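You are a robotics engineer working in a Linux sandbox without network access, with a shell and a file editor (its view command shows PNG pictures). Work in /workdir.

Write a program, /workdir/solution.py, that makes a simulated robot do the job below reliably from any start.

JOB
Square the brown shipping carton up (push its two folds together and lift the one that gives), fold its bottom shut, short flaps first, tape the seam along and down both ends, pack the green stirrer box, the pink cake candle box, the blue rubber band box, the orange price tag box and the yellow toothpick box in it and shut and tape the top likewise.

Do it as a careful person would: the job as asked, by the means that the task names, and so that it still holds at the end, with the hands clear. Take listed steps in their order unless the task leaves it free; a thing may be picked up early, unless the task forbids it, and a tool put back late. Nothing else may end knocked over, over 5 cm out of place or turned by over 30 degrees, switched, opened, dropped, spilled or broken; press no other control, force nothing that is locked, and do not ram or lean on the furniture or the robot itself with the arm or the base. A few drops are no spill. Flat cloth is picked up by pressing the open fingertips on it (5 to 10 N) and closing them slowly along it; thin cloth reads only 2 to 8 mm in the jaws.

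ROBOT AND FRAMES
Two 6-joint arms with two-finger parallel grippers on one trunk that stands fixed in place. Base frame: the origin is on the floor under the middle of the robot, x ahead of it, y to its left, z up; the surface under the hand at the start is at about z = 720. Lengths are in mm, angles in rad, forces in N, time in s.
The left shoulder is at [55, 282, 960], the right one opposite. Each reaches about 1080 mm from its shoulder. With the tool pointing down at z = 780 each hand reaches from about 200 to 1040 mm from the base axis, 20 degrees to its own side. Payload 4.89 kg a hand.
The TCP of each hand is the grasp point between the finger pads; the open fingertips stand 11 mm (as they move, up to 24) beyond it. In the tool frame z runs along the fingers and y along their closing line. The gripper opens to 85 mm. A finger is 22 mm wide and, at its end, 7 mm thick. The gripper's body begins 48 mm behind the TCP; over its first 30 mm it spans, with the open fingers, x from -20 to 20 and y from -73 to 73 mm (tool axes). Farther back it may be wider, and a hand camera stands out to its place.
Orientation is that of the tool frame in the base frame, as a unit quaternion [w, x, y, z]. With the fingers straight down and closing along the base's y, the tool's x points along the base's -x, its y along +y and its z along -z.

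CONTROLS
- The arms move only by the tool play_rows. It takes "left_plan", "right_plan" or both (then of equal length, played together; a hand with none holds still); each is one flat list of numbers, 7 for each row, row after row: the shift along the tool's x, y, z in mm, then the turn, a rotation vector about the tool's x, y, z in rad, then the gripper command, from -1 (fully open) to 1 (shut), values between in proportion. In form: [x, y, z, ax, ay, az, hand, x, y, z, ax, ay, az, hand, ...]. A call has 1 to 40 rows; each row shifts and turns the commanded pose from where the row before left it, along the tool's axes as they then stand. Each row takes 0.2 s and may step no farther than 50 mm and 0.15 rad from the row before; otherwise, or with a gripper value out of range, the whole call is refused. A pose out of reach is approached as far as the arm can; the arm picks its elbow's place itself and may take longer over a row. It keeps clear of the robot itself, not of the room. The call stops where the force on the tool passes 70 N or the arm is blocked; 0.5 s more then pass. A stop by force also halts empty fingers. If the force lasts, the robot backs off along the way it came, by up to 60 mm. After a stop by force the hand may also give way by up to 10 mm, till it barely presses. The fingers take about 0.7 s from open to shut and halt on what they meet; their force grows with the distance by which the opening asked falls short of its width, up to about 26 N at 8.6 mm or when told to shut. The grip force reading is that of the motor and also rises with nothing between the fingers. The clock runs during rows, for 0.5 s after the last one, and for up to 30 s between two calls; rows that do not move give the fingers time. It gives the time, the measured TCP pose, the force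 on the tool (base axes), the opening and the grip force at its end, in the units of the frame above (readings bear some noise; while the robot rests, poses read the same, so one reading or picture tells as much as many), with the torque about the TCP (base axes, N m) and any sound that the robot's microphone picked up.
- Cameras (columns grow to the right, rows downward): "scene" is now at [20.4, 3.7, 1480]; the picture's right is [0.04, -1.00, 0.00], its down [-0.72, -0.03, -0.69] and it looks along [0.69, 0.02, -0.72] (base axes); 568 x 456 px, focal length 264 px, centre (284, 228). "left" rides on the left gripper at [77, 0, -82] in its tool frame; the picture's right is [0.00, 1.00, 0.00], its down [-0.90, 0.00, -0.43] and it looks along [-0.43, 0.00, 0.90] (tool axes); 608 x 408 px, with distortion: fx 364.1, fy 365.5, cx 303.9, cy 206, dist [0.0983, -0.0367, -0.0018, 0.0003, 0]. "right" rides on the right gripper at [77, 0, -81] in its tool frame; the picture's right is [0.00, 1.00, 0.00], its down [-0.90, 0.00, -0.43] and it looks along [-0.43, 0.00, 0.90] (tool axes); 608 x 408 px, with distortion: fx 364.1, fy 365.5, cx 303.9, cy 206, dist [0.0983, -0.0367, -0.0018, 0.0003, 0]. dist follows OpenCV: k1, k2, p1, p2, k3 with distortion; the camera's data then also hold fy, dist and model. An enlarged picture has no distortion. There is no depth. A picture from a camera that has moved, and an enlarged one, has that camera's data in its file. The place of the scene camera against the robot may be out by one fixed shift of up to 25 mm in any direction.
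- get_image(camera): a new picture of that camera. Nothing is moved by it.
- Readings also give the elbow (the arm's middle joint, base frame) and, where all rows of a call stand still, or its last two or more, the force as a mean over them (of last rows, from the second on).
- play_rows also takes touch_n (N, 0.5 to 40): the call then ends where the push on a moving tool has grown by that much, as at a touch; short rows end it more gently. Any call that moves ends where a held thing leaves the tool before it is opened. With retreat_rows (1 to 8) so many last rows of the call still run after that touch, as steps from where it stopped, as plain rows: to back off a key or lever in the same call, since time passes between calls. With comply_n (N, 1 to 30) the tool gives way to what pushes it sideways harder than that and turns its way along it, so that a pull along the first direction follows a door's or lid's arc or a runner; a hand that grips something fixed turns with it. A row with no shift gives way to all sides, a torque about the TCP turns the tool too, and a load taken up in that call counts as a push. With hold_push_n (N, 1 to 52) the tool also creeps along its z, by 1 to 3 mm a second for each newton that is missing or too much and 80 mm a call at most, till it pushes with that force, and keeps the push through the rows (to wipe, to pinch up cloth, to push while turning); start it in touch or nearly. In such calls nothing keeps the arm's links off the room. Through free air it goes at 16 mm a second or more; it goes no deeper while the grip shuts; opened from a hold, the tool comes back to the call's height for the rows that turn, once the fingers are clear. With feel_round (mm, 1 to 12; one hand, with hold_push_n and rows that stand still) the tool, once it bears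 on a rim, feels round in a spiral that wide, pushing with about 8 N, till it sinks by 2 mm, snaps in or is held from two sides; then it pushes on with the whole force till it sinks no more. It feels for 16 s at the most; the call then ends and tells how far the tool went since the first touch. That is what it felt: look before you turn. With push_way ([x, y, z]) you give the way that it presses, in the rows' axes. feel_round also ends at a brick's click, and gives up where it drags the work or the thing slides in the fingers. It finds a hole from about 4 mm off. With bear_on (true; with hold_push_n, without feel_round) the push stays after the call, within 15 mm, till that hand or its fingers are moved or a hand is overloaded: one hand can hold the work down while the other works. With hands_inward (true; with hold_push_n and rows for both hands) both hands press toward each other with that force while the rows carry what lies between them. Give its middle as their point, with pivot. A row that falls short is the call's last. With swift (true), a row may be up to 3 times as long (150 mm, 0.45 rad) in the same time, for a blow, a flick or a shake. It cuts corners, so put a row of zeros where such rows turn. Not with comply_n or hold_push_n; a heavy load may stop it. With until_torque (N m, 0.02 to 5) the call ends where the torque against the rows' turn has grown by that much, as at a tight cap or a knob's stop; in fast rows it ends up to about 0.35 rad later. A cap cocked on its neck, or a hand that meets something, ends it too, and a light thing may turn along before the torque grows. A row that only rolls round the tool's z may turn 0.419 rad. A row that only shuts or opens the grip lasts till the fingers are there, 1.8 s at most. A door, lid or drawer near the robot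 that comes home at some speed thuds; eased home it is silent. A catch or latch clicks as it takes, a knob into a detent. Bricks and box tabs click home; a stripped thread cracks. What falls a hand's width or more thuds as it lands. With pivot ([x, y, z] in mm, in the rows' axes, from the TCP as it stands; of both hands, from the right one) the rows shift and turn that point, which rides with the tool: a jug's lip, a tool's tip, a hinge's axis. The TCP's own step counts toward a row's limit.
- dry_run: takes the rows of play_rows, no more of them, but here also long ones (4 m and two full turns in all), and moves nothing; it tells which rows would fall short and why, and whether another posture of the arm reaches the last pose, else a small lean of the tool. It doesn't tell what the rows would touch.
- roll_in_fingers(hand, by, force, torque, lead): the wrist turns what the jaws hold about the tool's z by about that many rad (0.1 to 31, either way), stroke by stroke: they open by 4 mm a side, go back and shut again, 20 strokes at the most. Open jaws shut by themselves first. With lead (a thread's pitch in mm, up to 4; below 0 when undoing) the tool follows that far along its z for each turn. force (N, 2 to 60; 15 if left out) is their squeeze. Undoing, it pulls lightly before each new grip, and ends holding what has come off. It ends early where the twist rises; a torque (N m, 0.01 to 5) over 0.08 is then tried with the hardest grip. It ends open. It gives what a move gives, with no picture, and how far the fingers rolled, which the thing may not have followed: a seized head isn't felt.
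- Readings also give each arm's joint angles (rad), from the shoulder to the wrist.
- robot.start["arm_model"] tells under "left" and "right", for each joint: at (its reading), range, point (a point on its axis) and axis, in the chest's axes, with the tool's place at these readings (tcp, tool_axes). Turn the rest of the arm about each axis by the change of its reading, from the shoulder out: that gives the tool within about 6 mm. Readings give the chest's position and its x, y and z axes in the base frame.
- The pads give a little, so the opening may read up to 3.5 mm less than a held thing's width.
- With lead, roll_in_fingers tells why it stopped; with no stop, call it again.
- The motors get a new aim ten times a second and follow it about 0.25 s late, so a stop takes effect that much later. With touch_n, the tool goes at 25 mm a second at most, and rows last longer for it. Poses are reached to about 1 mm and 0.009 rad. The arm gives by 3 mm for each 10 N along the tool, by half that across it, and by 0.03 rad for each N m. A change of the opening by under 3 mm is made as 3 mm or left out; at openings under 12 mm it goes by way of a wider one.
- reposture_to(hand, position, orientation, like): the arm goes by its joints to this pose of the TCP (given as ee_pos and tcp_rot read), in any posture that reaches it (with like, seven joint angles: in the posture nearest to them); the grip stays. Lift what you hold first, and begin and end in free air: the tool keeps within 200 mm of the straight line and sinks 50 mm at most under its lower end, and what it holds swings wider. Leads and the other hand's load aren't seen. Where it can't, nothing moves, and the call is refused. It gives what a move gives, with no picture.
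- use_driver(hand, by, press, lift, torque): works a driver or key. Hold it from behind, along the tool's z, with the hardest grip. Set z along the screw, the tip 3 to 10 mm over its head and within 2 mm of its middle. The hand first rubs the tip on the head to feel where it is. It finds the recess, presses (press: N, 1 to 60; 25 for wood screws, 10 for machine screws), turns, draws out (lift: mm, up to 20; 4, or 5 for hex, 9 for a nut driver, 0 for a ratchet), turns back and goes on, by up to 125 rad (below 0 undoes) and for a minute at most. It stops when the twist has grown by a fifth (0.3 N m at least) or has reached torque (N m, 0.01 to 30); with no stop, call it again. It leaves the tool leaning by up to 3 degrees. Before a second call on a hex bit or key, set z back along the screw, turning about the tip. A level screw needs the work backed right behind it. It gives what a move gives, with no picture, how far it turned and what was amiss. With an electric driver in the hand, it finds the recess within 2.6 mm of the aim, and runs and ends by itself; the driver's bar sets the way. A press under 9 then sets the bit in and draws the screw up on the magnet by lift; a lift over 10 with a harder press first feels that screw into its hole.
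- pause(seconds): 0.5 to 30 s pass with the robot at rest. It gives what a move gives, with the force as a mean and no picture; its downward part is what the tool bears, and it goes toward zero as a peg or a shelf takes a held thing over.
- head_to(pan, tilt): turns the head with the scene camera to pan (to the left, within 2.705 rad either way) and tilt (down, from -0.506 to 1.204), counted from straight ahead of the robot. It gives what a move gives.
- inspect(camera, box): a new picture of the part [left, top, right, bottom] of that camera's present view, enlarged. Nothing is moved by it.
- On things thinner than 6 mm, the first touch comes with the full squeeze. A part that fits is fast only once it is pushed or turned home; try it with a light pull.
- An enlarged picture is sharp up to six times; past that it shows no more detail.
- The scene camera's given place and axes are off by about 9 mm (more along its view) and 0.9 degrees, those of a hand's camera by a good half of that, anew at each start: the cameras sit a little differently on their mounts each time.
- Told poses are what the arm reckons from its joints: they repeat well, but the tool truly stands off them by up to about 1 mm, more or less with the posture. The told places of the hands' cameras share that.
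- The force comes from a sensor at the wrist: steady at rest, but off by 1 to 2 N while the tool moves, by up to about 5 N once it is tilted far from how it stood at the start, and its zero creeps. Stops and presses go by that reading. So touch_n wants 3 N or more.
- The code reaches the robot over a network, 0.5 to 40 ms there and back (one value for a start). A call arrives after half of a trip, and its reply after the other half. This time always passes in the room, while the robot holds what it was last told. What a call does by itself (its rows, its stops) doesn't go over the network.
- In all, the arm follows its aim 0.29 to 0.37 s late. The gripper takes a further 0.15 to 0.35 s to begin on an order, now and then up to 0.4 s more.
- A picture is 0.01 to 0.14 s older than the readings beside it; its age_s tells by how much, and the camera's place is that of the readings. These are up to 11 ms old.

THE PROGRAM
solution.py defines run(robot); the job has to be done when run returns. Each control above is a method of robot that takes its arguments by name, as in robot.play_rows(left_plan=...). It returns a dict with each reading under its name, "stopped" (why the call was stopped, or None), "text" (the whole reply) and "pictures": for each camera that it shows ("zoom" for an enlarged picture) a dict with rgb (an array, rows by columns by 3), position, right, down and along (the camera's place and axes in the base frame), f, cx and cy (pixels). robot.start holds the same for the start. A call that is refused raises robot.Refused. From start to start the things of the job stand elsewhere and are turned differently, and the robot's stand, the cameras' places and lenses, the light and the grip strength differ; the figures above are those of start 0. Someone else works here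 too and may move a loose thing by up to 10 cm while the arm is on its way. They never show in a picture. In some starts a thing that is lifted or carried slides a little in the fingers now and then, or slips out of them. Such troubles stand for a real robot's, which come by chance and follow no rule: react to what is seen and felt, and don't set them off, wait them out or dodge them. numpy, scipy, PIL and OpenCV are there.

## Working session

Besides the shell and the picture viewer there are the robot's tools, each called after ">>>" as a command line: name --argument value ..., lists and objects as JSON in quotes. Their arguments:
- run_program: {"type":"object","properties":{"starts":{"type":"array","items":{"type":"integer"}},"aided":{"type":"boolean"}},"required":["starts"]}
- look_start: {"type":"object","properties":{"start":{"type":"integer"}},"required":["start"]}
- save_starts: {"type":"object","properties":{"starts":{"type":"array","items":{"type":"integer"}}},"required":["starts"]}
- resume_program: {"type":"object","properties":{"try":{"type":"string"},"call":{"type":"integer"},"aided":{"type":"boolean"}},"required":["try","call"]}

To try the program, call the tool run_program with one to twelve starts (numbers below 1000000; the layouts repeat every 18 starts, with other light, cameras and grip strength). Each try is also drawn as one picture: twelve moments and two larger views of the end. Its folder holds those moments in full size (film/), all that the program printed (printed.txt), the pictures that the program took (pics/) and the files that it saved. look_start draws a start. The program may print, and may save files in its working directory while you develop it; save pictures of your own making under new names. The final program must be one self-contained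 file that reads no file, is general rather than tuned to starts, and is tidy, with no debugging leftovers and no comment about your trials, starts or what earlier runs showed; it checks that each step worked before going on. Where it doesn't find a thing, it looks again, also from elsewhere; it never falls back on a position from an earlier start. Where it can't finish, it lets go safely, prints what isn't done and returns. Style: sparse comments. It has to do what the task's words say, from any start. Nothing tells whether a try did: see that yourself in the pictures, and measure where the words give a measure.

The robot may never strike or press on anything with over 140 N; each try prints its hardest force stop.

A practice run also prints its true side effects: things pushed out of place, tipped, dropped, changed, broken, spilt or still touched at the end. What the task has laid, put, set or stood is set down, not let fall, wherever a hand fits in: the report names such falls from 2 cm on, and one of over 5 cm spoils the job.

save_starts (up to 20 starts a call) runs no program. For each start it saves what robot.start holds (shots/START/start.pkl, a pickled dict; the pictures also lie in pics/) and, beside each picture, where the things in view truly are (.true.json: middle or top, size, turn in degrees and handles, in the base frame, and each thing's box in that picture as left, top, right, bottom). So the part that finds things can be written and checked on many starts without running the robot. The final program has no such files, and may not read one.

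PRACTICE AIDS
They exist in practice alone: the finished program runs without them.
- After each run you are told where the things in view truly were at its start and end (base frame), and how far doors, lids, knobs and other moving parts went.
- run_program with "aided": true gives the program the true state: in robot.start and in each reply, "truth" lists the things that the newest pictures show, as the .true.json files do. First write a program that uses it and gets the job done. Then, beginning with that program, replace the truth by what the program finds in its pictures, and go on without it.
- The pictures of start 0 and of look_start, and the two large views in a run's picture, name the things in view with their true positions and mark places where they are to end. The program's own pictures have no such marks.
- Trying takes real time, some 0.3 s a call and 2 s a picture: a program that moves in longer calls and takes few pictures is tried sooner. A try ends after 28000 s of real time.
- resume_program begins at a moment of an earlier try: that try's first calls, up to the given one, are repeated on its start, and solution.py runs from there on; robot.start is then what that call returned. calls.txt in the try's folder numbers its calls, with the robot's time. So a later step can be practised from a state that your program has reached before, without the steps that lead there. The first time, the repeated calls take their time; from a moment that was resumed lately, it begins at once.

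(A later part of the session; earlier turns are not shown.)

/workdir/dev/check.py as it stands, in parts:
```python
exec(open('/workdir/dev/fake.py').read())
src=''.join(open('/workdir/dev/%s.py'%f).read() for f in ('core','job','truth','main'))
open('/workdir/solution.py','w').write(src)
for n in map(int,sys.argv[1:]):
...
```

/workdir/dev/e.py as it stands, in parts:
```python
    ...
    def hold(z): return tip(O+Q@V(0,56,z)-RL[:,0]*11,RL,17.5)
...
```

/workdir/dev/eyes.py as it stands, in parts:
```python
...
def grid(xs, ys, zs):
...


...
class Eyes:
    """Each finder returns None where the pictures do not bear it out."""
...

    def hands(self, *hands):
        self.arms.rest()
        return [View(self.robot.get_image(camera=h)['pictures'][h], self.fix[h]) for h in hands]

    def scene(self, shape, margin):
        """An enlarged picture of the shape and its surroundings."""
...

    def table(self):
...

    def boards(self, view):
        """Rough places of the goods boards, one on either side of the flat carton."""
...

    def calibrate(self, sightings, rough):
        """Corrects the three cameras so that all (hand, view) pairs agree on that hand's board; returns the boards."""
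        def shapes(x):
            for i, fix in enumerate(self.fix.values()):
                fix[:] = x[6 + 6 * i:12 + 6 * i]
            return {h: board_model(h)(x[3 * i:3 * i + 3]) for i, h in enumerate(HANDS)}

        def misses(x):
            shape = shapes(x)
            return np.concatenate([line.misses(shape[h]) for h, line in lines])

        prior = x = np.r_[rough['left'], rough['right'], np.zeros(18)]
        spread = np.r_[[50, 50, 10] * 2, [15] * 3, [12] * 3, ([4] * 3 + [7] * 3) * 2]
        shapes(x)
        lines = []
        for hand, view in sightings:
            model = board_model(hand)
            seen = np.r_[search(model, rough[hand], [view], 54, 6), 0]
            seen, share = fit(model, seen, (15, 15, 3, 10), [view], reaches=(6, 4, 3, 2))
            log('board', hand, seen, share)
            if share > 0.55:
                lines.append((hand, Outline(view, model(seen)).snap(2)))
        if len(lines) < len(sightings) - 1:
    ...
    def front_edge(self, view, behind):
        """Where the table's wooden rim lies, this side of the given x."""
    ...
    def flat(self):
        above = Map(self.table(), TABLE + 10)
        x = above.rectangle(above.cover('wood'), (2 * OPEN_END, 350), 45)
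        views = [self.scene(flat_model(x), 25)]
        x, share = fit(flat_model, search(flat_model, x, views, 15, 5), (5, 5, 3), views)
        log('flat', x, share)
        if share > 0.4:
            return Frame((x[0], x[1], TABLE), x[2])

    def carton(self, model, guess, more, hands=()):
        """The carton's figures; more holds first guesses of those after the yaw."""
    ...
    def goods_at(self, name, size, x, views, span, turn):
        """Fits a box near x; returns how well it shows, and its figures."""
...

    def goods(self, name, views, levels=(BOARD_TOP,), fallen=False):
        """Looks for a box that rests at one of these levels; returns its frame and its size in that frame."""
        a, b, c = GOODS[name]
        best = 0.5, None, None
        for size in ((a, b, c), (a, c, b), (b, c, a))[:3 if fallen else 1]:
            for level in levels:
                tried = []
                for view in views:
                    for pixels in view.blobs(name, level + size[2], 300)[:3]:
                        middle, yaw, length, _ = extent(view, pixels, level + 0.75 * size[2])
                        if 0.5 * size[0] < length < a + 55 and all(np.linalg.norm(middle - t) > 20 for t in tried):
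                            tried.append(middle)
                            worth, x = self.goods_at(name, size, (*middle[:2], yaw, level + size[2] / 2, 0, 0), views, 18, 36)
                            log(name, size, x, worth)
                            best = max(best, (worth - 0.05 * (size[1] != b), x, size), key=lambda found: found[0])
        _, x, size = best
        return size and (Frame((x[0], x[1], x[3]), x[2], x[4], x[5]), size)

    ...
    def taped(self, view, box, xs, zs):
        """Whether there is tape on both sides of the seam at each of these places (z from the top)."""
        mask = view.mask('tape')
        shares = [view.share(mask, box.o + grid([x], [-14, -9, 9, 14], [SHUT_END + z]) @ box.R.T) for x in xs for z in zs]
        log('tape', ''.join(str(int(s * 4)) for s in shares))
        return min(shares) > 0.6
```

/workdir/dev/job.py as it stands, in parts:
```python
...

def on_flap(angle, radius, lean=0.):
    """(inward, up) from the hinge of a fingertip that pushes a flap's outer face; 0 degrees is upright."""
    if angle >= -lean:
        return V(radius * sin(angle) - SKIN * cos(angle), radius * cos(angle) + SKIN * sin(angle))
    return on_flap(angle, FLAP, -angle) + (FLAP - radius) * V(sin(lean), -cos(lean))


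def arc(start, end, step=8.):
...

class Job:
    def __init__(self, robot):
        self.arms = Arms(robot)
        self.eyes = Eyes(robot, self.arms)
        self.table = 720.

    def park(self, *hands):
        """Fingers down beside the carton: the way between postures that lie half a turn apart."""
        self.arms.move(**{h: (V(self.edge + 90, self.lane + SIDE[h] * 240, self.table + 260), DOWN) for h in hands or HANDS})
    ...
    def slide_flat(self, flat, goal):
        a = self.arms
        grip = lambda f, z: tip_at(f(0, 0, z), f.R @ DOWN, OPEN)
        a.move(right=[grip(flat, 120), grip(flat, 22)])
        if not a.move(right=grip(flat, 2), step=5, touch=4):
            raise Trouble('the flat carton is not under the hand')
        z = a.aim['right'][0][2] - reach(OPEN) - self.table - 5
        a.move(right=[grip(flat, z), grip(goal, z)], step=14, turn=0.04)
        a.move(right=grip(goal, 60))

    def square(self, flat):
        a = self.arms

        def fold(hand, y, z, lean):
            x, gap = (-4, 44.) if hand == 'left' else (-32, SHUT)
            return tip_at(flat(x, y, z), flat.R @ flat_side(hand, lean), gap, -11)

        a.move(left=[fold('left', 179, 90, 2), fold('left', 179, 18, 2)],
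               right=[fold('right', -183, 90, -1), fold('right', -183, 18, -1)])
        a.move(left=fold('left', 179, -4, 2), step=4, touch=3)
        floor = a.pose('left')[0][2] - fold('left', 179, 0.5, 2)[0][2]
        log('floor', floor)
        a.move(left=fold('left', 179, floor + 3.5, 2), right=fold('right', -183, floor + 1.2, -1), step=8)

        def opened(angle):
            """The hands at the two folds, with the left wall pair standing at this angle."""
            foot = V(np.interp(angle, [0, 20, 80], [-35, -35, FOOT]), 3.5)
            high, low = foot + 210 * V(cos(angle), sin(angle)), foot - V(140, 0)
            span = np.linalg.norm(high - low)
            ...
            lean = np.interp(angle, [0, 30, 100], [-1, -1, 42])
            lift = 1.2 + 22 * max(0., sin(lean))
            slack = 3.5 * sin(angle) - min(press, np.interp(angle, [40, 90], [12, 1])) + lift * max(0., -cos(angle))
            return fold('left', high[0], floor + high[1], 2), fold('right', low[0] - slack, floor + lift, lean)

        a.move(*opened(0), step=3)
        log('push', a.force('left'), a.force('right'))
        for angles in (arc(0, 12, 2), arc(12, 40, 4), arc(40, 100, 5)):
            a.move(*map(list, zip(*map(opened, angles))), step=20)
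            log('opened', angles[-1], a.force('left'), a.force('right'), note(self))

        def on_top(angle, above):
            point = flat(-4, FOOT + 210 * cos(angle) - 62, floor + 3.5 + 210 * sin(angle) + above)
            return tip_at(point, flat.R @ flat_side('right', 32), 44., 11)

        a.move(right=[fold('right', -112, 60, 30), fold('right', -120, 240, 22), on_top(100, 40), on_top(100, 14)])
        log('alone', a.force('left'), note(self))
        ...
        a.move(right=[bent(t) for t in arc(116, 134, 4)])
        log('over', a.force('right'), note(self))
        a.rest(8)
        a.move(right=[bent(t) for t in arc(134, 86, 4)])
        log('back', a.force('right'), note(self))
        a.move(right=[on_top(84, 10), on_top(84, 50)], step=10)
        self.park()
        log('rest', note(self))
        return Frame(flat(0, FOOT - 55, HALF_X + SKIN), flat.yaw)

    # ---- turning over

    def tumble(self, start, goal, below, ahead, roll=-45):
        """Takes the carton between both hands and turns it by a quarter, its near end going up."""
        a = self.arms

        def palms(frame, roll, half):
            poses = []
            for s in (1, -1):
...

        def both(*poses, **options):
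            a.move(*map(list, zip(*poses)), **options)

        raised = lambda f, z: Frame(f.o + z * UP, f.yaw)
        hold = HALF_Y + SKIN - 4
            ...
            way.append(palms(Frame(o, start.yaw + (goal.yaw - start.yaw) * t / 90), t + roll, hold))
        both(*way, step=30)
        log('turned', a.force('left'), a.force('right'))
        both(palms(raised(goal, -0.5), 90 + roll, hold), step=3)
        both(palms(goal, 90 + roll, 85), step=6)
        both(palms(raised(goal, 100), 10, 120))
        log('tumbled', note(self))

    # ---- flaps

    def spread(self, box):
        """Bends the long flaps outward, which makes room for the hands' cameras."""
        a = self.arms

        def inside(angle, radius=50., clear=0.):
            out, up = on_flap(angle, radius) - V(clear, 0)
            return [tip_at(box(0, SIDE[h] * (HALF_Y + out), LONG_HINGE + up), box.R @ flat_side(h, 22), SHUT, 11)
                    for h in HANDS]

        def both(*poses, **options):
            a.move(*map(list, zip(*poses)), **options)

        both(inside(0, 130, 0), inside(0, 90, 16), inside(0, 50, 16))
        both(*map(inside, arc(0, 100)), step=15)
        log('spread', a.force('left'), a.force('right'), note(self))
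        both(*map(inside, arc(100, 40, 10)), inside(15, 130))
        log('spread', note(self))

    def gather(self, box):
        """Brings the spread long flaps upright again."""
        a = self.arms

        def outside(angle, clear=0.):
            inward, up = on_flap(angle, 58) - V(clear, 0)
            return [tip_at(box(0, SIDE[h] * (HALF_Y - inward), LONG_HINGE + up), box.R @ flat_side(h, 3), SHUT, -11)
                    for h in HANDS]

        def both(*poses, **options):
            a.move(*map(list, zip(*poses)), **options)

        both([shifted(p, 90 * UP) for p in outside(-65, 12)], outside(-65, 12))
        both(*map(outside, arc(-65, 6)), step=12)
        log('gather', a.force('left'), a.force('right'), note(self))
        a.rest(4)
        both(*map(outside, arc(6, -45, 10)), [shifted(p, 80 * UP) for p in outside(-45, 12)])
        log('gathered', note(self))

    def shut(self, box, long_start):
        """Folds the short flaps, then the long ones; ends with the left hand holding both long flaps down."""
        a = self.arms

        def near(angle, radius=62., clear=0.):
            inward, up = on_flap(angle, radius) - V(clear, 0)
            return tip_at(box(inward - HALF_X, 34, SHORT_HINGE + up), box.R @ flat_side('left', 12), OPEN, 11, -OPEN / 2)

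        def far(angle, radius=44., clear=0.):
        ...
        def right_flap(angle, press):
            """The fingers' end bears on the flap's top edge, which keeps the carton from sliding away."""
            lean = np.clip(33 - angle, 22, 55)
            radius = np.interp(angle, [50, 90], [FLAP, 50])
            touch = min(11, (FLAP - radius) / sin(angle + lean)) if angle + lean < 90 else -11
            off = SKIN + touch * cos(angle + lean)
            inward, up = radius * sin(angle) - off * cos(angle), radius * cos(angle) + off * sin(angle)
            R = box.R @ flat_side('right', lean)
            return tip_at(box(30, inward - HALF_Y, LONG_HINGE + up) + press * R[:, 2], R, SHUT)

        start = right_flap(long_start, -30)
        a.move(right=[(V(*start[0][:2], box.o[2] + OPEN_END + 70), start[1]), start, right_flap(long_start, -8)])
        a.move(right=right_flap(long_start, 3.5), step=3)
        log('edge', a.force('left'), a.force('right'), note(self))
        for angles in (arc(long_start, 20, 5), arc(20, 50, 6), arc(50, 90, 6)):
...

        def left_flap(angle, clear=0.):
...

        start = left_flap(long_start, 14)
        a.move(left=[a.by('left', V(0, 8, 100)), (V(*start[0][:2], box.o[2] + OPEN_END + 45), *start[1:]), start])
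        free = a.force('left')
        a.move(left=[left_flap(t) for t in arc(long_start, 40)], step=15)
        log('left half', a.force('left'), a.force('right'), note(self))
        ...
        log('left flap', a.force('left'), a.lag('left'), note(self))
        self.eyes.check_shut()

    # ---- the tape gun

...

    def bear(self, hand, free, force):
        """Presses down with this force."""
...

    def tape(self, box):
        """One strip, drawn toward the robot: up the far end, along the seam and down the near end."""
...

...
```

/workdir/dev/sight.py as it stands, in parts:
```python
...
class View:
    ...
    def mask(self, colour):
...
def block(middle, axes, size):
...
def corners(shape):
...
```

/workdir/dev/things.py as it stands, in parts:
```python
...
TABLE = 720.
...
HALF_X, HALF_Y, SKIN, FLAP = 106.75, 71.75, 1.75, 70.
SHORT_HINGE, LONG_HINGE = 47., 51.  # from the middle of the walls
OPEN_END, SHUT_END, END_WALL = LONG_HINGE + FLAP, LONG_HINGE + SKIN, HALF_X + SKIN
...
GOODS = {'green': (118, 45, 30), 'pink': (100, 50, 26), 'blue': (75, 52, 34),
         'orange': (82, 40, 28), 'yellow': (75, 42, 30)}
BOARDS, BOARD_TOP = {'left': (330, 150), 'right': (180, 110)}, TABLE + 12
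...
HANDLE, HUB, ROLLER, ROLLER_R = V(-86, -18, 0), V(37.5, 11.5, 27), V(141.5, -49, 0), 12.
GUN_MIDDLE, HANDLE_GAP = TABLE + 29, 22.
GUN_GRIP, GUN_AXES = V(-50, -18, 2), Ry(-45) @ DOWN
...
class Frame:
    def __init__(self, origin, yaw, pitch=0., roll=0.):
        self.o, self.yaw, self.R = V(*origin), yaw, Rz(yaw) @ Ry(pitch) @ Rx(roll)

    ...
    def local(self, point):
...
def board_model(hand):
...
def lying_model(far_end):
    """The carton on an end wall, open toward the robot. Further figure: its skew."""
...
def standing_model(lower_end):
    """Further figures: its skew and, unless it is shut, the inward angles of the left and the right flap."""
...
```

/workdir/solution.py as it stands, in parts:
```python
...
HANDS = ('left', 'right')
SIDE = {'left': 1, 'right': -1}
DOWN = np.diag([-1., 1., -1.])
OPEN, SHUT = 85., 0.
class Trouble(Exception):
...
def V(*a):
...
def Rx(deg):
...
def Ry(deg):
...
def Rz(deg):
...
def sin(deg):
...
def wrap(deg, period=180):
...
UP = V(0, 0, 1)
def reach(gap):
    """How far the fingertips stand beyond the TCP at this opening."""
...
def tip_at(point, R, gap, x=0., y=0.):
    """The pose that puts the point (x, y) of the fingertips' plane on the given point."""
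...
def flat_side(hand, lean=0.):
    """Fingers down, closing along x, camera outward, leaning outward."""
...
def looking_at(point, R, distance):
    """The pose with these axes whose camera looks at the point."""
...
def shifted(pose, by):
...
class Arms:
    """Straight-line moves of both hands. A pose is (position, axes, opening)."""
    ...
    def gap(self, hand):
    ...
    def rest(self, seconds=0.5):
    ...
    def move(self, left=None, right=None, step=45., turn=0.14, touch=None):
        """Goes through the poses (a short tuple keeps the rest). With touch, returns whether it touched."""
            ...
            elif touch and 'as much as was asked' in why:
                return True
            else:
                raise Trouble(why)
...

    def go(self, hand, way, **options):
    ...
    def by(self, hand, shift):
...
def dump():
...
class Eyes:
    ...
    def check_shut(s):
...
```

```bash
cd /workdir; python3 - <<'E'
old=open('dev/old/job.py').read()
def part(a,b): return old[old.index(a):old.index(b)]
head='''

# ---------------------------------------------------------------- the job

FOOT = 90.  # where the lower middle crease of the flat carton ends, from its middle
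BITE = 17.  # how far the fingertips reach down the goods
CARRY = TABLE + SHUT_END + OPEN_END + 45


'''+part('def on_flap','class Job')+'''def in_reach(hand, pose):
    wrist = pose[0] - 242 * pose[1][:, 2]
    return np.linalg.norm(wrist - V(60, 420 * SIDE[hand], 960)) < 897


class Job:
    def __init__(self, robot):
        self.arms = Arms(robot)
        self.eyes = Eyes(robot, self.arms)
        self.put_back = None

    def both(self, *pairs, **options):
        return self.arms.move(*map(list, zip(*pairs)), **options)

    def clear(self):
        """Hands high, out of the scene camera's way."""
        self.arms.move(left=(V(660, 300, TABLE + 450), DOWN, OPEN), right=(V(660, -260, TABLE + 450), DOWN, OPEN))

    def park(self):
        """Fingers down beside the carton: the way between postures that lie half a turn apart."""
        self.arms.move(**{h: (V(self.edge + 90, self.lane + SIDE[h] * 240, TABLE + 260), DOWN) for h in HANDS})

    def survey(self):
        a, e = self.arms, self.eyes
        for distance in (380, 340, 420):
            self.clear()
            whole = e.table()
            rough = e.boards(whole)
            sightings = [(h, e.scene(board_model(h)(rough[h]), 50)) for h in HANDS]
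            for turn, back, inward in ((50, 20, -10), (0, 0, 60), (-90, 20, 40)):
                a.move(**{h: looking_at(V(rough[h][0] - back, rough[h][1] - SIDE[h] * inward, BOARD_TOP),
                                        Rz(SIDE[h] * turn) @ DOWN, distance) for h in HANDS})
                sightings += zip(HANDS, e.hands(*HANDS))
            self.boards = e.calibrate(sightings, rough)
            self.edge = self.boards and e.front_edge(whole, self.boards['left'](-160, 0)[0])
            if self.edge:
                break
            e.forget()
        else:
            raise Trouble('the goods boards and the table edge were not found')
        self.gun = e.gun(whole)
        self.lane = max(-118., (self.boards['left'](0, -75)[1] + self.boards['right'](0, 55)[1]) / 2)
        self.spot = np.clip(700., self.edge + 100, self.edge + 140), self.lane
        log('survey', self.edge, self.lane, self.gun and (self.gun.o, self.gun.yaw))

    def at_spot(self, height):
        return Frame((*self.spot, TABLE + height), 0)

    def see_carton(self, model, guess, more, hands=()):
        """Finds the carton again; returns its frame and its further figures."""
        x = self.eyes.carton(model, guess, more, hands)
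        if x is None:
            if hands:
                self.arms.move(right=looking_at(guess(-30, 0, SHUT_END), flat_side('right', 30), 380))
            else:
                self.park()
                self.arms.move(**{h: looking_at(guess.o, flat_side(h, 15), 440) for h in HANDS})
            x = self.eyes.carton(model, guess, more, HANDS)
            if not hands:
                self.park()
        if x is None:
            raise Trouble('the carton is not to be seen as it should be')
        return Frame((x[0], x[1], guess.o[2]), x[2]), x[3:]

    def see_standing(self, guess, *flaps, hands=()):
        box, more = self.see_carton(standing_model(guess.o[2] - TABLE), guess, (0, *flaps), hands)
        if abs(more[0]) > 12:
            raise Trouble('the carton is out of square')
        box.flaps = more[1:]
        return box

    # ---- squaring up

    def see_flat(self):
        flat = self.eyes.flat()
        if not flat:
            self.clear()
            flat = self.eyes.flat()
        if not flat:
            raise Trouble('the flat carton was not found')
        return flat

    def lay_out(self):
        """Slides the flat carton to where there is room for a hand at each fold."""
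        a, board = self.arms, self.boards['right']
        goal = Frame((board(-90, 55)[0] + 12, max(board(-90, 55)[1], board(50, 55)[1]) + 179, TABLE), 0)
        grip = lambda f, z: tip_at(f(0, 0, z), f.R @ DOWN, OPEN)
        flat = self.see_flat()
        for tries in range(7):
            miss = goal.o - flat.o
            if np.all(abs(V(*miss[:2], flat.yaw)) < V(5, 3, 1.5) * (1 + 0.15 * max(0, tries - 2))):
                return flat
            a.move(right=[grip(flat, 120), grip(flat, 26)] if a.aim['right'][0][2] > TABLE + 150 else grip(flat, 26))
            before, flat = flat, self.see_flat()
            if not flat.near(before, 10, 4) or not a.move(right=grip(flat, 2), step=5, touch=4):
                a.move(right=grip(before, 160))
                continue
            z = a.aim['right'][0][2] - reach(OPEN) - TABLE - 5
            end = Frame(goal.o + np.clip(0.08 * miss, -8, 8), np.clip(-0.2 * flat.yaw, -2, 2))
            a.move(right=[grip(flat, z), grip(end, z)], step=14, turn=0.04)
            a.move(right=grip(end, 70))
            flat = self.see_flat()
        raise Trouble('the flat carton could not be slid into place')

    def square_up(self):
        for _ in range(3):
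            flat = self.lay_out()
            if self.push_open(flat):
                guess = Frame(flat(0, FOOT - 55, END_WALL), flat.yaw)
                self.box, (skew,) = self.see_carton(lying_model(OPEN_END), guess, (0,))
                if abs(skew) > 20:
                    raise Trouble('the carton sprang back')
                return
        raise Trouble('the flat carton does not stay in its place')

'''
sq=part('    def square(self, flat):','    # ---- turning over')
sq=sq.replace('def square(self, flat):\n','def push_open(self, flat):\n        """Pushes the folds together, lifts the left one, and bends the creases past square so that they stay."""\n')
sq=sq.replace("""        a.move(left=fold('left', 179, -4, 2), step=4, touch=3)
""","""        again = self.eyes.flat()
        if again and not again.near(flat, 7, 3):
            a.move(**{h: a.by(h, 150 * UP) for h in HANDS})
            self.park()
            return False
        a.move(left=fold('left', 179, -4, 2), step=4, touch=3)
""")
sq=sq.replace("a.move(*map(list, zip(*map(opened, angles))), step=20)","self.both(*map(opened, angles), step=20)")
sq=sq.replace("        return Frame(flat(0, FOOT - 55, HALF_X + SKIN), flat.yaw)\n","        return True\n")
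tu=part('    # ---- turning over','    # ---- flaps')
both='''        def both(*poses, **options):
            a.move(*map(list, zip(*poses)), **options)

'''
tu=tu.replace(both,'').replace(' both(',' self.both(').replace('self.table','TABLE').replace("        a = self.arms\n\n        def palms","        a = self.arms\n\n        def palms")
tu+='''    def stand_bottom_up(self):
        self.tumble(self.box, self.at_spot(OPEN_END), END_WALL, OPEN_END)
        self.park()
        self.box = self.see_standing(self.at_spot(OPEN_END), 0, 0)

    def turn_over(self):
        self.park()
        self.tumble(self.see_standing(self.box), self.at_spot(END_WALL), OPEN_END, END_WALL)
        lying, _ = self.see_carton(lying_model(SHUT_END), self.at_spot(END_WALL), (0,))
        self.tumble(lying, self.at_spot(SHUT_END), END_WALL, SHUT_END, -60)
        self.park()
        self.box = self.see_standing(self.at_spot(SHUT_END), 0, 0)

'''
fl=part('    # ---- flaps','    # ---- the tape gun')
fl=fl.replace(both,'').replace(' both(',' self.both(')
fl=fl.replace("def spread(self, box):","def spread(self):").replace("def gather(self, box):","def gather(self):").replace("def shut(self, box, long_start):","def shut(self):")
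fl=fl.replace("        a = self.arms\n","        a, box = self.arms, self.box\n")
fl=fl.replace("        log('spread', note(self))\n","        self.rest_beside()\n        self.box = self.see_standing(box, -47, -47)\n")
fl=fl.replace("        log('gathered', note(self))\n","        self.box = self.see_standing(box, -10, -10)\n")
fl=fl.replace('''    def spread(self):''','''    def rest_beside(self, *hands):
        self.arms.move(**{h: (self.box(-20, SIDE[h] * 250, OPEN_END + 80), flat_side(h)) for h in hands or HANDS})

    def spread(self):''')
fl=fl.replace("        start = right_flap(long_start, -30)\n","        left_start, long_start = box.flaps\n        start = right_flap(long_start, -30)\n").replace("left_flap(long_start, 14)","left_flap(left_start, 14)").replace("left_flap(t) for t in arc(long_start, 40)","left_flap(t) for t in arc(left_start, 40)").replace('long_start','right_start')
fl=fl.replace("        self.eyes.check_shut()\n","""        a.move(right=looking_at(box(30, 0, SHUT_END), flat_side('right', 15), 330) + (OPEN,))
        if abs(a.pose('left')[0][2] - left_flap(90)[0][2]) > 9:
            raise Trouble('the flaps do not lie flat')
        self.box = self.see_standing(box, hands=HANDS)
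""")
tail='''    # ---- taping

    def take_gun(self):
        a, e = self.arms, self.eyes
        for tries in range(5):
            guess = self.gun.o if self.gun else self.boards['right'](50, -170)
            a.move(right=looking_at(guess, Rz(-20) @ DOWN, 330 if self.gun else 450) + (OPEN,))
            self.gun = e.gun(*e.hands('right'))
            if not self.gun:
                a.move(right=(V(660, -260, TABLE + 450), DOWN))
                self.gun = e.gun(e.table()) or e.gun(*e.hands('right'))
                continue
            gun = self.gun
            log('gun at', gun.o, gun.yaw)
            # Turned to the right as far as it may be, so that the wrist keeps off the wall.
            p, R = gun(*GUN_GRIP), Rz(np.clip(-7, gun.yaw - 15, gun.yaw)) @ GUN_AXES
            above, close = (p + V(20, 50, 105), R, 60.), (p + V(-10, 0, 50), R, 60.)
            a.move(right=above)
            view, = e.hands('right')
            if view.share(view.mask('red'), gun(*HUB) + grid([-20, 0, 20], [-20, 0, 20], [0])) < 0.6:
                continue
            a.move(right=close)
            if not a.move(right=(p,), step=20, touch=8):
                a.grip('right', SHUT)
            log('gun', a.gap('right'), a.force('right'))
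            if abs(a.gap('right') - HANDLE_GAP) > 3:
                a.grip('right', 60.)
                a.move(right=[close, above])
                continue
            upright = V(self.edge + 170, self.lane - 185, TABLE + 420), Ry(85) @ Rx(90) @ GUN_AXES
            self.gun_way = [(p, R), (p + V(0, 0, 50), R), (p + V(20, 60, 95), R), upright]
            self.put_back = self.put_gun
            for pose in self.gun_way[1:]:
                if self.has_gun():
                    a.move(right=pose)
            if self.has_gun():
                return
        raise Trouble('the tape gun could not be taken')

    def has_gun(self):
        if self.arms.gap('right') < HANDLE_GAP - 7:
            self.put_back = None
        return self.put_back is not None

    def put_gun(self):
        a, self.put_back = self.arms, None
        p = self.gun_way[0][0]
        a.move(right=self.gun_way[:0:-1] + [(p + 24 * UP,)])
        a.move(right=(p - 10 * UP,), step=3, touch=4)
        log('gun down', a.aim['right'][0] - p)
        a.grip('right', 60.)
        a.move(right=[(p + V(-10, 0, 50),), (p + V(20, 50, 105),), (p + V(20, 150, 200), DOWN)])

'''+part('    def bear(','    def tape(')+'''    def hold(self, pose, force):
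        """The left hand comes down on the shut flaps."""
        a = self.arms
        a.move(left=[shifted(pose, 50 * UP), shifted(pose, 12 * UP)])
        free = a.force('left')
        a.move(left=shifted(pose, -3 * UP), step=4)
        self.bear('left', free, force)

    def hold_seam(self):
        self.hold(tip_at(self.box(-80, 0, SHUT_END), self.box.R @ Ry(-30) @ DOWN, 54., 11), 17)

    def gun_in_hand(self):
        """How far the gun has turned between the fingers, and the way from its roller to the grip."""
        a = self.arms
        for shift in (V(0, 0, 0), V(-40, -40, -20), V(20, -50, 30)):
            a.move(right=shifted(self.gun_way[-1], shift))
            a.rest()
            p, R = a.pose('right')
            axes, lever = R @ GUN_AXES.T, ROLLER - GUN_GRIP
            off = self.eyes.roller(p + axes @ lever, axes)
            if off is not None:
                lever += V(off[0], 0, off[1])
                sag = np.degrees(np.arctan2(-lever[2], lever[0]))
                return sag, -Ry(-sag) @ lever
        raise Trouble('the roller of the tape gun is not to be seen')

    def draw_strip(self):
        """One strip toward the robot: up the far end, along the seam, down the near end. False if none came off."""
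        a, box = self.arms, self.box
        end, top, low = END_WALL + ROLLER_R, SHUT_END + ROLLER_R, SHUT_END - 58
        sag, lever = self.gun_in_hand()
        log('sag', sag, lever)

        def gun(x, z, lean):
            axes = box.R @ Ry(90 - lean) @ Rx(90)
            return box(x, 0, z) + axes @ lever, axes @ Ry(-sag) @ GUN_AXES, SHUT

        def roller():
            p, R = a.pose('right')
            return box.local(p - R @ (Ry(-sag) @ GUN_AXES).T @ lever)

        def roll(stations, into, give, off):
            """Runs the roller through (x, z, lean, force); off is how far the aim lies inside the face."""
            for i, (x, z, lean, force) in enumerate(stations):
                for _ in range(9):
                    a.move(right=gun(*V(x, z) + off * into, lean), step=7)
                    push = -(box.R.T @ (a.force('right') - free))[[0, 2]] @ into
                    log('  roll %.0f %.0f off %.1f push %.1f gap %.1f' % (x, z, off, push, a.gap('right')), roller(), a.force('left'))
                    off += give * np.clip(force - push, -4, 4) + (2 if push < 1 else 0)
                    if abs(force - push) < 1.5 or i and push > 3:
                        break
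                else:
                    raise Trouble('the roller does not bear on the carton')
            return off

        a.move(right=[gun(end + 14, top + 35, 5), gun(end + 14, low, 5)])
        free = a.force('right')
        roll([(end, z, 5, 5.5) for z in (low, low + 18, low + 36, low + 50)], V(-1, 0), 1.4, 4)
        far = roller()[0] - ROLLER_R + 2.5
        a.move(right=[gun(far + 14, low + 52, 5), gun(far + 14, top + 6, 5), gun(far - 10, top + 6, 8)], step=7)
        free = a.force('right')
        down = roll([(far - x, top, 8, 9) for x in (10, 45, 75, 105, 135)], V(0, -1), 0.42, 2)
        beside = box(40, 165, SHUT_END + 95), box.R @ flat_side('left', 25), OPEN
        a.move(left=[a.by('left', V(-15, 0, 40)), shifted(beside, V(-110, 0, 0)), beside])
        if not self.eyes.taped(*self.eyes.hands('left'), box, range(15, 80, 10), [0]):
            a.move(left=[shifted(beside, V(-110, 0, 0)), (box(-110, 40, SHUT_END + 80), box.R @ Ry(-30) @ DOWN, 54.)])
            self.hold_seam()
            a.move(right=gun(far - 120, top + 45, 5))
            return False
        down = roll([(far - x, top, t, f) for x, t, f in ((145, 12, 8.5), (165, 24, 8), (185, 36, 7), (205, 48, 6.5))], V(0, -1), 0.45, down)
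        self.hold(tip_at(box(35, 40, SHUT_END), box.R @ flat_side('left', 25), 54., 11), 16)
        near = far - 2 * END_WALL
        a.move(right=[gun(near - 10, top - down, 48), gun(near - 20, top - down - 2, 48), gun(near - 20, SHUT_END - 6, 48)], step=5)
        free = a.force('right')
        roll([(near - ROLLER_R, z, 48, 5.5) for z in (SHUT_END - 7, low + 36, low + 18, low)], V(1, 0), 1.1, 4)
        a.move(right=[gun(near - 26, low, 48), gun(near - 38, low + 12, 36), gun(near - 38, SHUT_END - 10, 22), gun(near - 35, top + 45, 5)], step=25)
        a.move(left=[a.by('left', V(0, 10, 30)), a.by('left', V(-40, 170, 100))])
        a.move(right=self.gun_way[-1])
        return True

    def tape(self):
        e = self.eyes
        for _ in range(3):
            if not self.has_gun():
                self.take_gun()
            if self.draw_strip():
                self.box = box = self.see_standing(self.box)
                view = e.scene(standing_model(box.o[2] - TABLE)((*box.o[:2], box.yaw, 0)), 10)
                if min(e.taped(view, box, range(-98, 99, 7), [0]), e.taped(view, box, [-END_WALL], range(-40, -7, 4))) == 1:
                    return self.put_gun()
                self.arms.move(left=(box(-110, 40, SHUT_END + 90), box.R @ Ry(-30) @ DOWN, 54.))
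                self.hold_seam()
        raise Trouble('the tape does not lie along the whole seam')

    # ---- packing

    def seek(self, name, tops, stage):
        """Looks for one of the goods, more thoroughly at each stage."""
        a, e = self.arms, self.eyes
        levels = BOARD_TOP, TABLE
        if stage == 0:
            return e.goods(name, [e.table()], levels)
        if stage == 2:
            a.move(left=(self.box(0, 0, OPEN_END + 90), flat_side('left'), OPEN))
            views, levels = e.hands('left'), {TABLE + 4 * SKIN, *tops.values()}
        else:
            a.move(**{h: (V(min(self.boards[h].o[0], 800), self.lane + SIDE[h] * (260 if stage == 1 else 190), CARRY + 50 * stage),
                          flat_side(h), OPEN) for h in HANDS})
            views = e.hands(*HANDS) + [e.table()]
        found = e.goods(name, views, levels, fallen=True)
        self.rest_beside()
        return found

    def grasp(self, hand, thing, size):
        """The poses above and at a box, to take it across its width; they lean as far as the arm's reach needs."""
        level = thing.R @ Rz(wrap(thing.yaw + 90 - 30 * SIDE[hand]) + 30 * SIDE[hand] - thing.yaw) @ flat_side(hand)
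        for lean in sorted(range(-24, 25, 3), key=abs):
            p, R, _ = tip_at(thing(0, 0, size[2] / 2 - BITE), level @ Rx(lean), size[1])
            poses = [(p - back * R[:, 2], R, size[1] + 22.) for back in (105, 40, 0)]
            if all(in_reach(hand, pose) for pose in poses):
                return poses
        raise Trouble('a box lies out of reach')

    def pick(self, hand, name, thing, size):
        """Takes the box and lifts it; returns whether it is in the hand."""
        a, e = self.arms, self.eyes
        lifted = lambda: (V(min(a.aim[hand][0][0], 820), a.aim[hand][0][1], CARRY), flat_side(hand))
        a.go(hand, (V(min(thing.o[0], 820), thing.o[1], CARRY), flat_side(hand)))
        for _ in range(3):
            a.go(hand, self.grasp(hand, thing, size)[0])
            views = e.hands(hand) + [e.scene([block(thing.o, thing.R, size)], 45)]
            before, (thing, size) = thing, e.goods_near(name, thing, size, views) or (None, size)
            if not thing or thing.near(before, 14, 12):
                break
        if thing:
            above, close, at = self.grasp(hand, thing, size)
            a.go(hand, close)
            if not a.go(hand, at, step=15, touch=5):
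                a.grip(hand, SHUT)
            log(name, 'gap', a.gap(hand), thing.o, thing.yaw)
            if abs(a.gap(hand) - size[1] + 1.5) > 4:
                a.grip(hand, at[2])
                thing = None
            else:
                self.put_back = lambda: self.set_down(hand, above[:2], at, size)
            a.go(hand, above[:2], step=30)
        a.go(hand, lifted())
        return bool(thing) and a.gap(hand) > size[1] - 7

    def set_down(self, hand, above, at, size):
        a = self.arms
        a.go(hand, [(V(*a.aim[hand][0][:2], CARRY),), (V(*above[0][:2], CARRY),), above])
        a.go(hand, at[:2], step=10, touch=3)
        a.grip(hand, size[1] + 12.)
        a.go(hand, above)

    def place(self, hand, name, size, end, level):
        """Sets the held box down across the carton, at one end; returns where it is seen there."""
        a, e = self.arms, self.eyes
        for tries in range(3):
            self.box = box = self.see_standing(self.box, *self.box.flaps)
            lying = Frame(V(*box(end * min(46, 70 - size[1] / 2), 0)[:2], level + size[2] / 2), box.yaw + 90)
            # The hand leans toward the middle, so that its body clears the end wall.
            R = box.R @ Ry(-7 * end) @ flat_side(hand)
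            a.go(hand, (V(*box(20 * end, 0)[:2], CARRY), R))
            if a.gap(hand) < size[1] - 7:
                return None
            middle, tilt = e.held(size, *a.pose(hand), *e.hands(hand))
            clear = 1.5 + size[1] / 2 * sin(7) + size[0] / 2 * abs(sin(tilt - np.clip(tilt, -6, 6)))
            R = R @ Ry(-np.clip(tilt, -6, 6))
            p = lying.o + clear * UP - R @ middle
            above = p - R[:, 2] * (p[2] - CARRY) / R[2, 2], R
            a.go(hand, [above, (p - 105 * R[:, 2],)], step=25)
            a.go(hand, (p,), step=15, touch=3.5)
            short = a.aim[hand][0][2] - p[2]
            log(name, 'down', short, middle, tilt, a.force(hand))
            if short < 6 * (tries + 1):
                a.grip(hand, size[1] + 6.)
                self.put_back = None
                a.go(hand, [(a.aim[hand][0] - 30 * R[:, 2],), above], step=30)
                a.go(hand, (above[0] + 25 * UP, R, OPEN))
                return e.goods_near(name, lying, size, e.hands(hand))
            a.go(hand, above, step=25)
            self.rest_beside(hand)
        raise Trouble('the %s box does not go into the carton' % name)

    def pack(self):
        """Two stacks, one on each of the bottom's short flaps."""
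        self.spread()
        tops = {end: TABLE + 4 * SKIN for end in (1, -1)}
        for name, end in zip(GOODS, (1, -1, 1, -1, -1)):
            found, stage = None, 0
            for _ in range(9):
                if not found:
                    found, stage = self.seek(name, tops, stage % 4), stage + 1
                    continue
                thing, size = found
                x, y, _ = self.box.local(thing.o)
                if abs(x) < HALF_X and abs(y) < HALF_Y:
                    break
                if tops[end] + size[2] > TABLE + SHUT_END + SHORT_HINGE:
                    end = min(tops, key=tops.get)
                hand, found = 'left' if y > 0 else 'right', None
                if self.pick(hand, name, thing, size):
                    found, stage = self.place(hand, name, size, end, tops[end]), 1
                self.put_back = None
                self.rest_beside(hand)
            else:
                raise Trouble('the %s box could not be packed' % name)
            points = corners([block(thing.o, thing.R, size)])
            for side in tops:
                if (side * self.box.local(points)[:, 0]).max() > 22:
                    stacked = tops[side] + size[2]
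                    tops[side] = stacked if abs(points[:, 2].max() - stacked) < 8 else max(tops[side], points[:, 2].max())
            log(name, 'packed', self.box.local(thing.o), tops, note(self, name))
        self.box = self.see_standing(self.box, *self.box.flaps)
        self.gather()

    def let_go(self):
        """Lays down what is held and takes the hands away."""
        a = self.arms
        raised = lambda hand: a.go(hand, a.by(hand, UP * np.clip(TABLE + 330 - a.aim[hand][0][2], 40, 180)), step=20)
        for action in (lambda: raised('right'), lambda: raised('left'), self.put_back):
            try:
                action and action()
            except (Trouble, a.robot.Refused) as trouble:
                print('While letting go:', trouble)


def run(robot):
    job = Job(robot)
    steps = [('find the things', job.survey), ('square the carton up', job.square_up), ('stand it bottom up', job.stand_bottom_up),
             ('shut the bottom', job.shut), ('tape the bottom', job.tape), ('turn it over', job.turn_over),
             ('pack the goods', job.pack), ('shut the top', job.shut), ('tape the top', job.tape)]
    for i, (_, step) in enumerate(steps):
        try:
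            step()
        except (Trouble, robot.Refused) as trouble:
            job.let_go()
            print('Stopped, because %s. Not done: %s.' % (trouble, ', '.join(name for name, _ in steps[i:])))
            return
    print('The carton is packed, shut and taped.')
'''
open('dev/job.py','w').write(head+sq+tu+fl+tail)

s=open('dev/eyes.py').read()
s=s.replace("""    def hands(self, *hands):""","""    def forget(self):
        for fix in self.fix.values():
            fix[:] = 0

    def hands(self, *hands):""")
s=s.replace("""        shapes(x)
        lines = []""","""        lines = []""")
s=s.replace('''        """Whether there is tape on both sides of the seam at each of these places (z from the top)."""''','''        """The share of these places (z from the top) that have tape on both sides of the seam."""''').replace("        return min(shares) > 0.6\n","        return np.mean(V(*shares) > 0.6)\n")
s=s.replace('''    def goods(self, name''','''    def goods_near(self, name, thing, size, views):
        worth, x = self.goods_at(name, size, (*thing.o[:2], thing.yaw, thing.o[2], thing.pitch, 0), views, 16, 12)
        log(name, 'near', x, worth)
        if worth > 0.65:
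            return Frame((x[0], x[1], x[3]), x[2], x[4], x[5]), size
        return self.goods(name, views, (thing.o[2] - size[2] / 2,), size != GOODS[name])

    def held(self, size, p, R, view):
        """The middle of a held box in the tool's axes, and how far it is turned between the fingers."""
        model = lambda x: [block(p + R @ V(x[0], 0, x[1]), R @ Ry(x[2]), size)]
        usual = V(0, reach(size[1]) + size[2] / 2 - BITE, 0)
        best = 0.45, usual
        for start in ((0, 0, 0), (10, 0, 0), (-10, 0, 0), (0, 7, 0), (0, 3, 14), (0, 3, -14)):
            x, share = fit(model, usual + start, (4, 3, 4), [view], reaches=(5, 3, 2, 1))
            log('held', x - usual, share)
            best = max(best, (share - 0.1 * any(start), x), key=lambda found: found[0])
            if best[0] > 0.7:
                break
        return V(best[1][0], 0, best[1][1]), best[1][2]

    def goods(self, name''')
open('dev/eyes.py','w').write(s)
s=open('dev/things.py').read()
s=s.replace("self.o, self.yaw, self.R = V(*origin), yaw, Rz(yaw) @ Ry(pitch) @ Rx(roll)","self.o, self.yaw, self.pitch, self.R = V(*origin), yaw, pitch, Rz(yaw) @ Ry(pitch) @ Rx(roll)")
open('dev/things.py','w').write(s)
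E
cat > dev/devlog.py <<'E'


np.set_printoptions(precision=1, suppress=True, linewidth=200)
import sys, pickle, traceback
REC=[]; LOG=[]; STATE={}
def log(*a):
    f=lambda v:('%.2f'%v if abs(v)<1.01 else '%.1f'%v) if isinstance(v,(float,np.floating)) else str(v)
    LOG.append('%.0f '%STATE['job'].arms.now['t']+' '.join(map(f,a)))
def things(r):
    T=r.get('truth',[]); return T['things'] if isinstance(T,dict) else T
def note(job,*names):
    if not STATE.get('aided'): return ''
    job.eyes.scene([block(V(720,-70,820),np.eye(3),(300,420,240))],0)
    T={t['name'].replace('brown shipping ',''):t for t in REC[-1]['truth']}; s=[]
    if 'carton' in T and 'carton back wall' in T: s.append('w %s y%.0f'%(((V(*T['carton']['centre'])+T['carton back wall']['centre'])/2).round().astype(int),wrap(T['carton']['yaw'])))
    for k,t in T.items():
        if 'now' in t and (abs(t['now'])>4) and k not in('carton right wall','carton left wall'): s.append('%s %.0f'%(''.join(w[0] for w in k.split()[1:]),t['now']))
        if any(n in k for n in names): s.append('%s %s y%.0f t%s'%(k[:6],[int(v) for v in t['centre']],t['yaw'],t['tilt']))
    return '| '+'; '.join(s)
class Spy:
    def __init__(s,robot): s.robot=robot
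    def __getattr__(s,k):
        f=getattr(s.robot,k)
        if k not in('get_image','inspect'): return f
        def g(**kw):
            r=f(**kw); p=dict(next(iter(r['pictures'].values()))); p['rgb']=cv2.imencode('.png',p['rgb'])[1]
            fr=sys._getframe(1); names=[]
            while fr and len(names)<4: names.append(fr.f_code.co_name); fr=fr.f_back
            j=STATE.get('job'); STATE['aided']='truth' in r and NOTES
            REC.append(dict(tag='<'.join(n for n in names[1:] if n[0]!='<'),cam=kw['camera'],pic=p,truth=things(r),t=j.arms.now['t'] if j else 0,line=len(LOG),
                poses={h:j.arms.pose(h) for h in HANDS} if j else None,fix=j.eyes.fix[kw['camera']].copy() if j else None))
            return r
        return g
_init=Job.__init__
def init(s,robot): _init(s,robot); STATE['job']=s
Job.__init__=init
_let=Job.let_go
def let(s): LOG.append(traceback.format_exc()[-700:]); note(s); _let(s)
Job.let_go=let
_run=run
def run(robot):
    try: MAIN(Spy(robot))
    except Exception: LOG.append(traceback.format_exc()); print(LOG[-1][-400:])
    open('log.txt','w').write('\n'.join(LOG)+'\n'); pickle.dump(REC,open('rec.pkl','wb'))
MAIN=_run; NOTES=True
E
cat > dev/build.py <<'E'
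# build.py dev [extra.py] | final
import sys,re
src=''.join(open('/workdir/dev/%s.py'%f).read() for f in ('core','sight','things','eyes','job'))
if sys.argv[1]=='dev': src+=''.join(open(f).read() for f in ['/workdir/dev/devlog.py']+sys.argv[2:])
else: src=re.sub(r'^ *log\(.*\n','',src,flags=re.M)
compile(src,'solution.py','exec'); open('/workdir/solution.py','w').write(src); print(len(src.splitlines()),'lines')
E
python3 dev/build.py dev; python3 -m pyflakes solution.py 2>&1 | head
```

```text
1360 lines
python3.13: No module named pyflakes
```

```bash
cd /workdir; ls; ls dev; wc -l dev/*.py solution.py
```

```text
dev
pics
runs
shots
solution.py
start0
base.py
build.py
cam.py
check.py
core.py
devlog.py
draw.py
e.py
e_flaps.py
e_flip.py
e_sq.py
eyes.py
fake.py
job.py
kin.py
l.sh
last.sh
main.py
mont.py
off.py
old
rec.py
sight.py
things.py
truth.py
x1.py
    72 dev/base.py
     6 dev/build.py
    32 dev/cam.py
    27 dev/check.py
   166 dev/core.py
    45 dev/devlog.py
     8 dev/draw.py
    37 dev/e.py
   122 dev/e_flaps.py
    95 dev/e_flip.py
    63 dev/e_sq.py
   223 dev/eyes.py
    57 dev/fake.py
   653 dev/job.py
    36 dev/kin.py
    37 dev/main.py
    12 dev/mont.py
     5 dev/off.py
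    10 dev/rec.py
   193 dev/sight.py
    80 dev/things.py
    64 dev/truth.py
    23 dev/x1.py
  1360 solution.py
  3426 total
```

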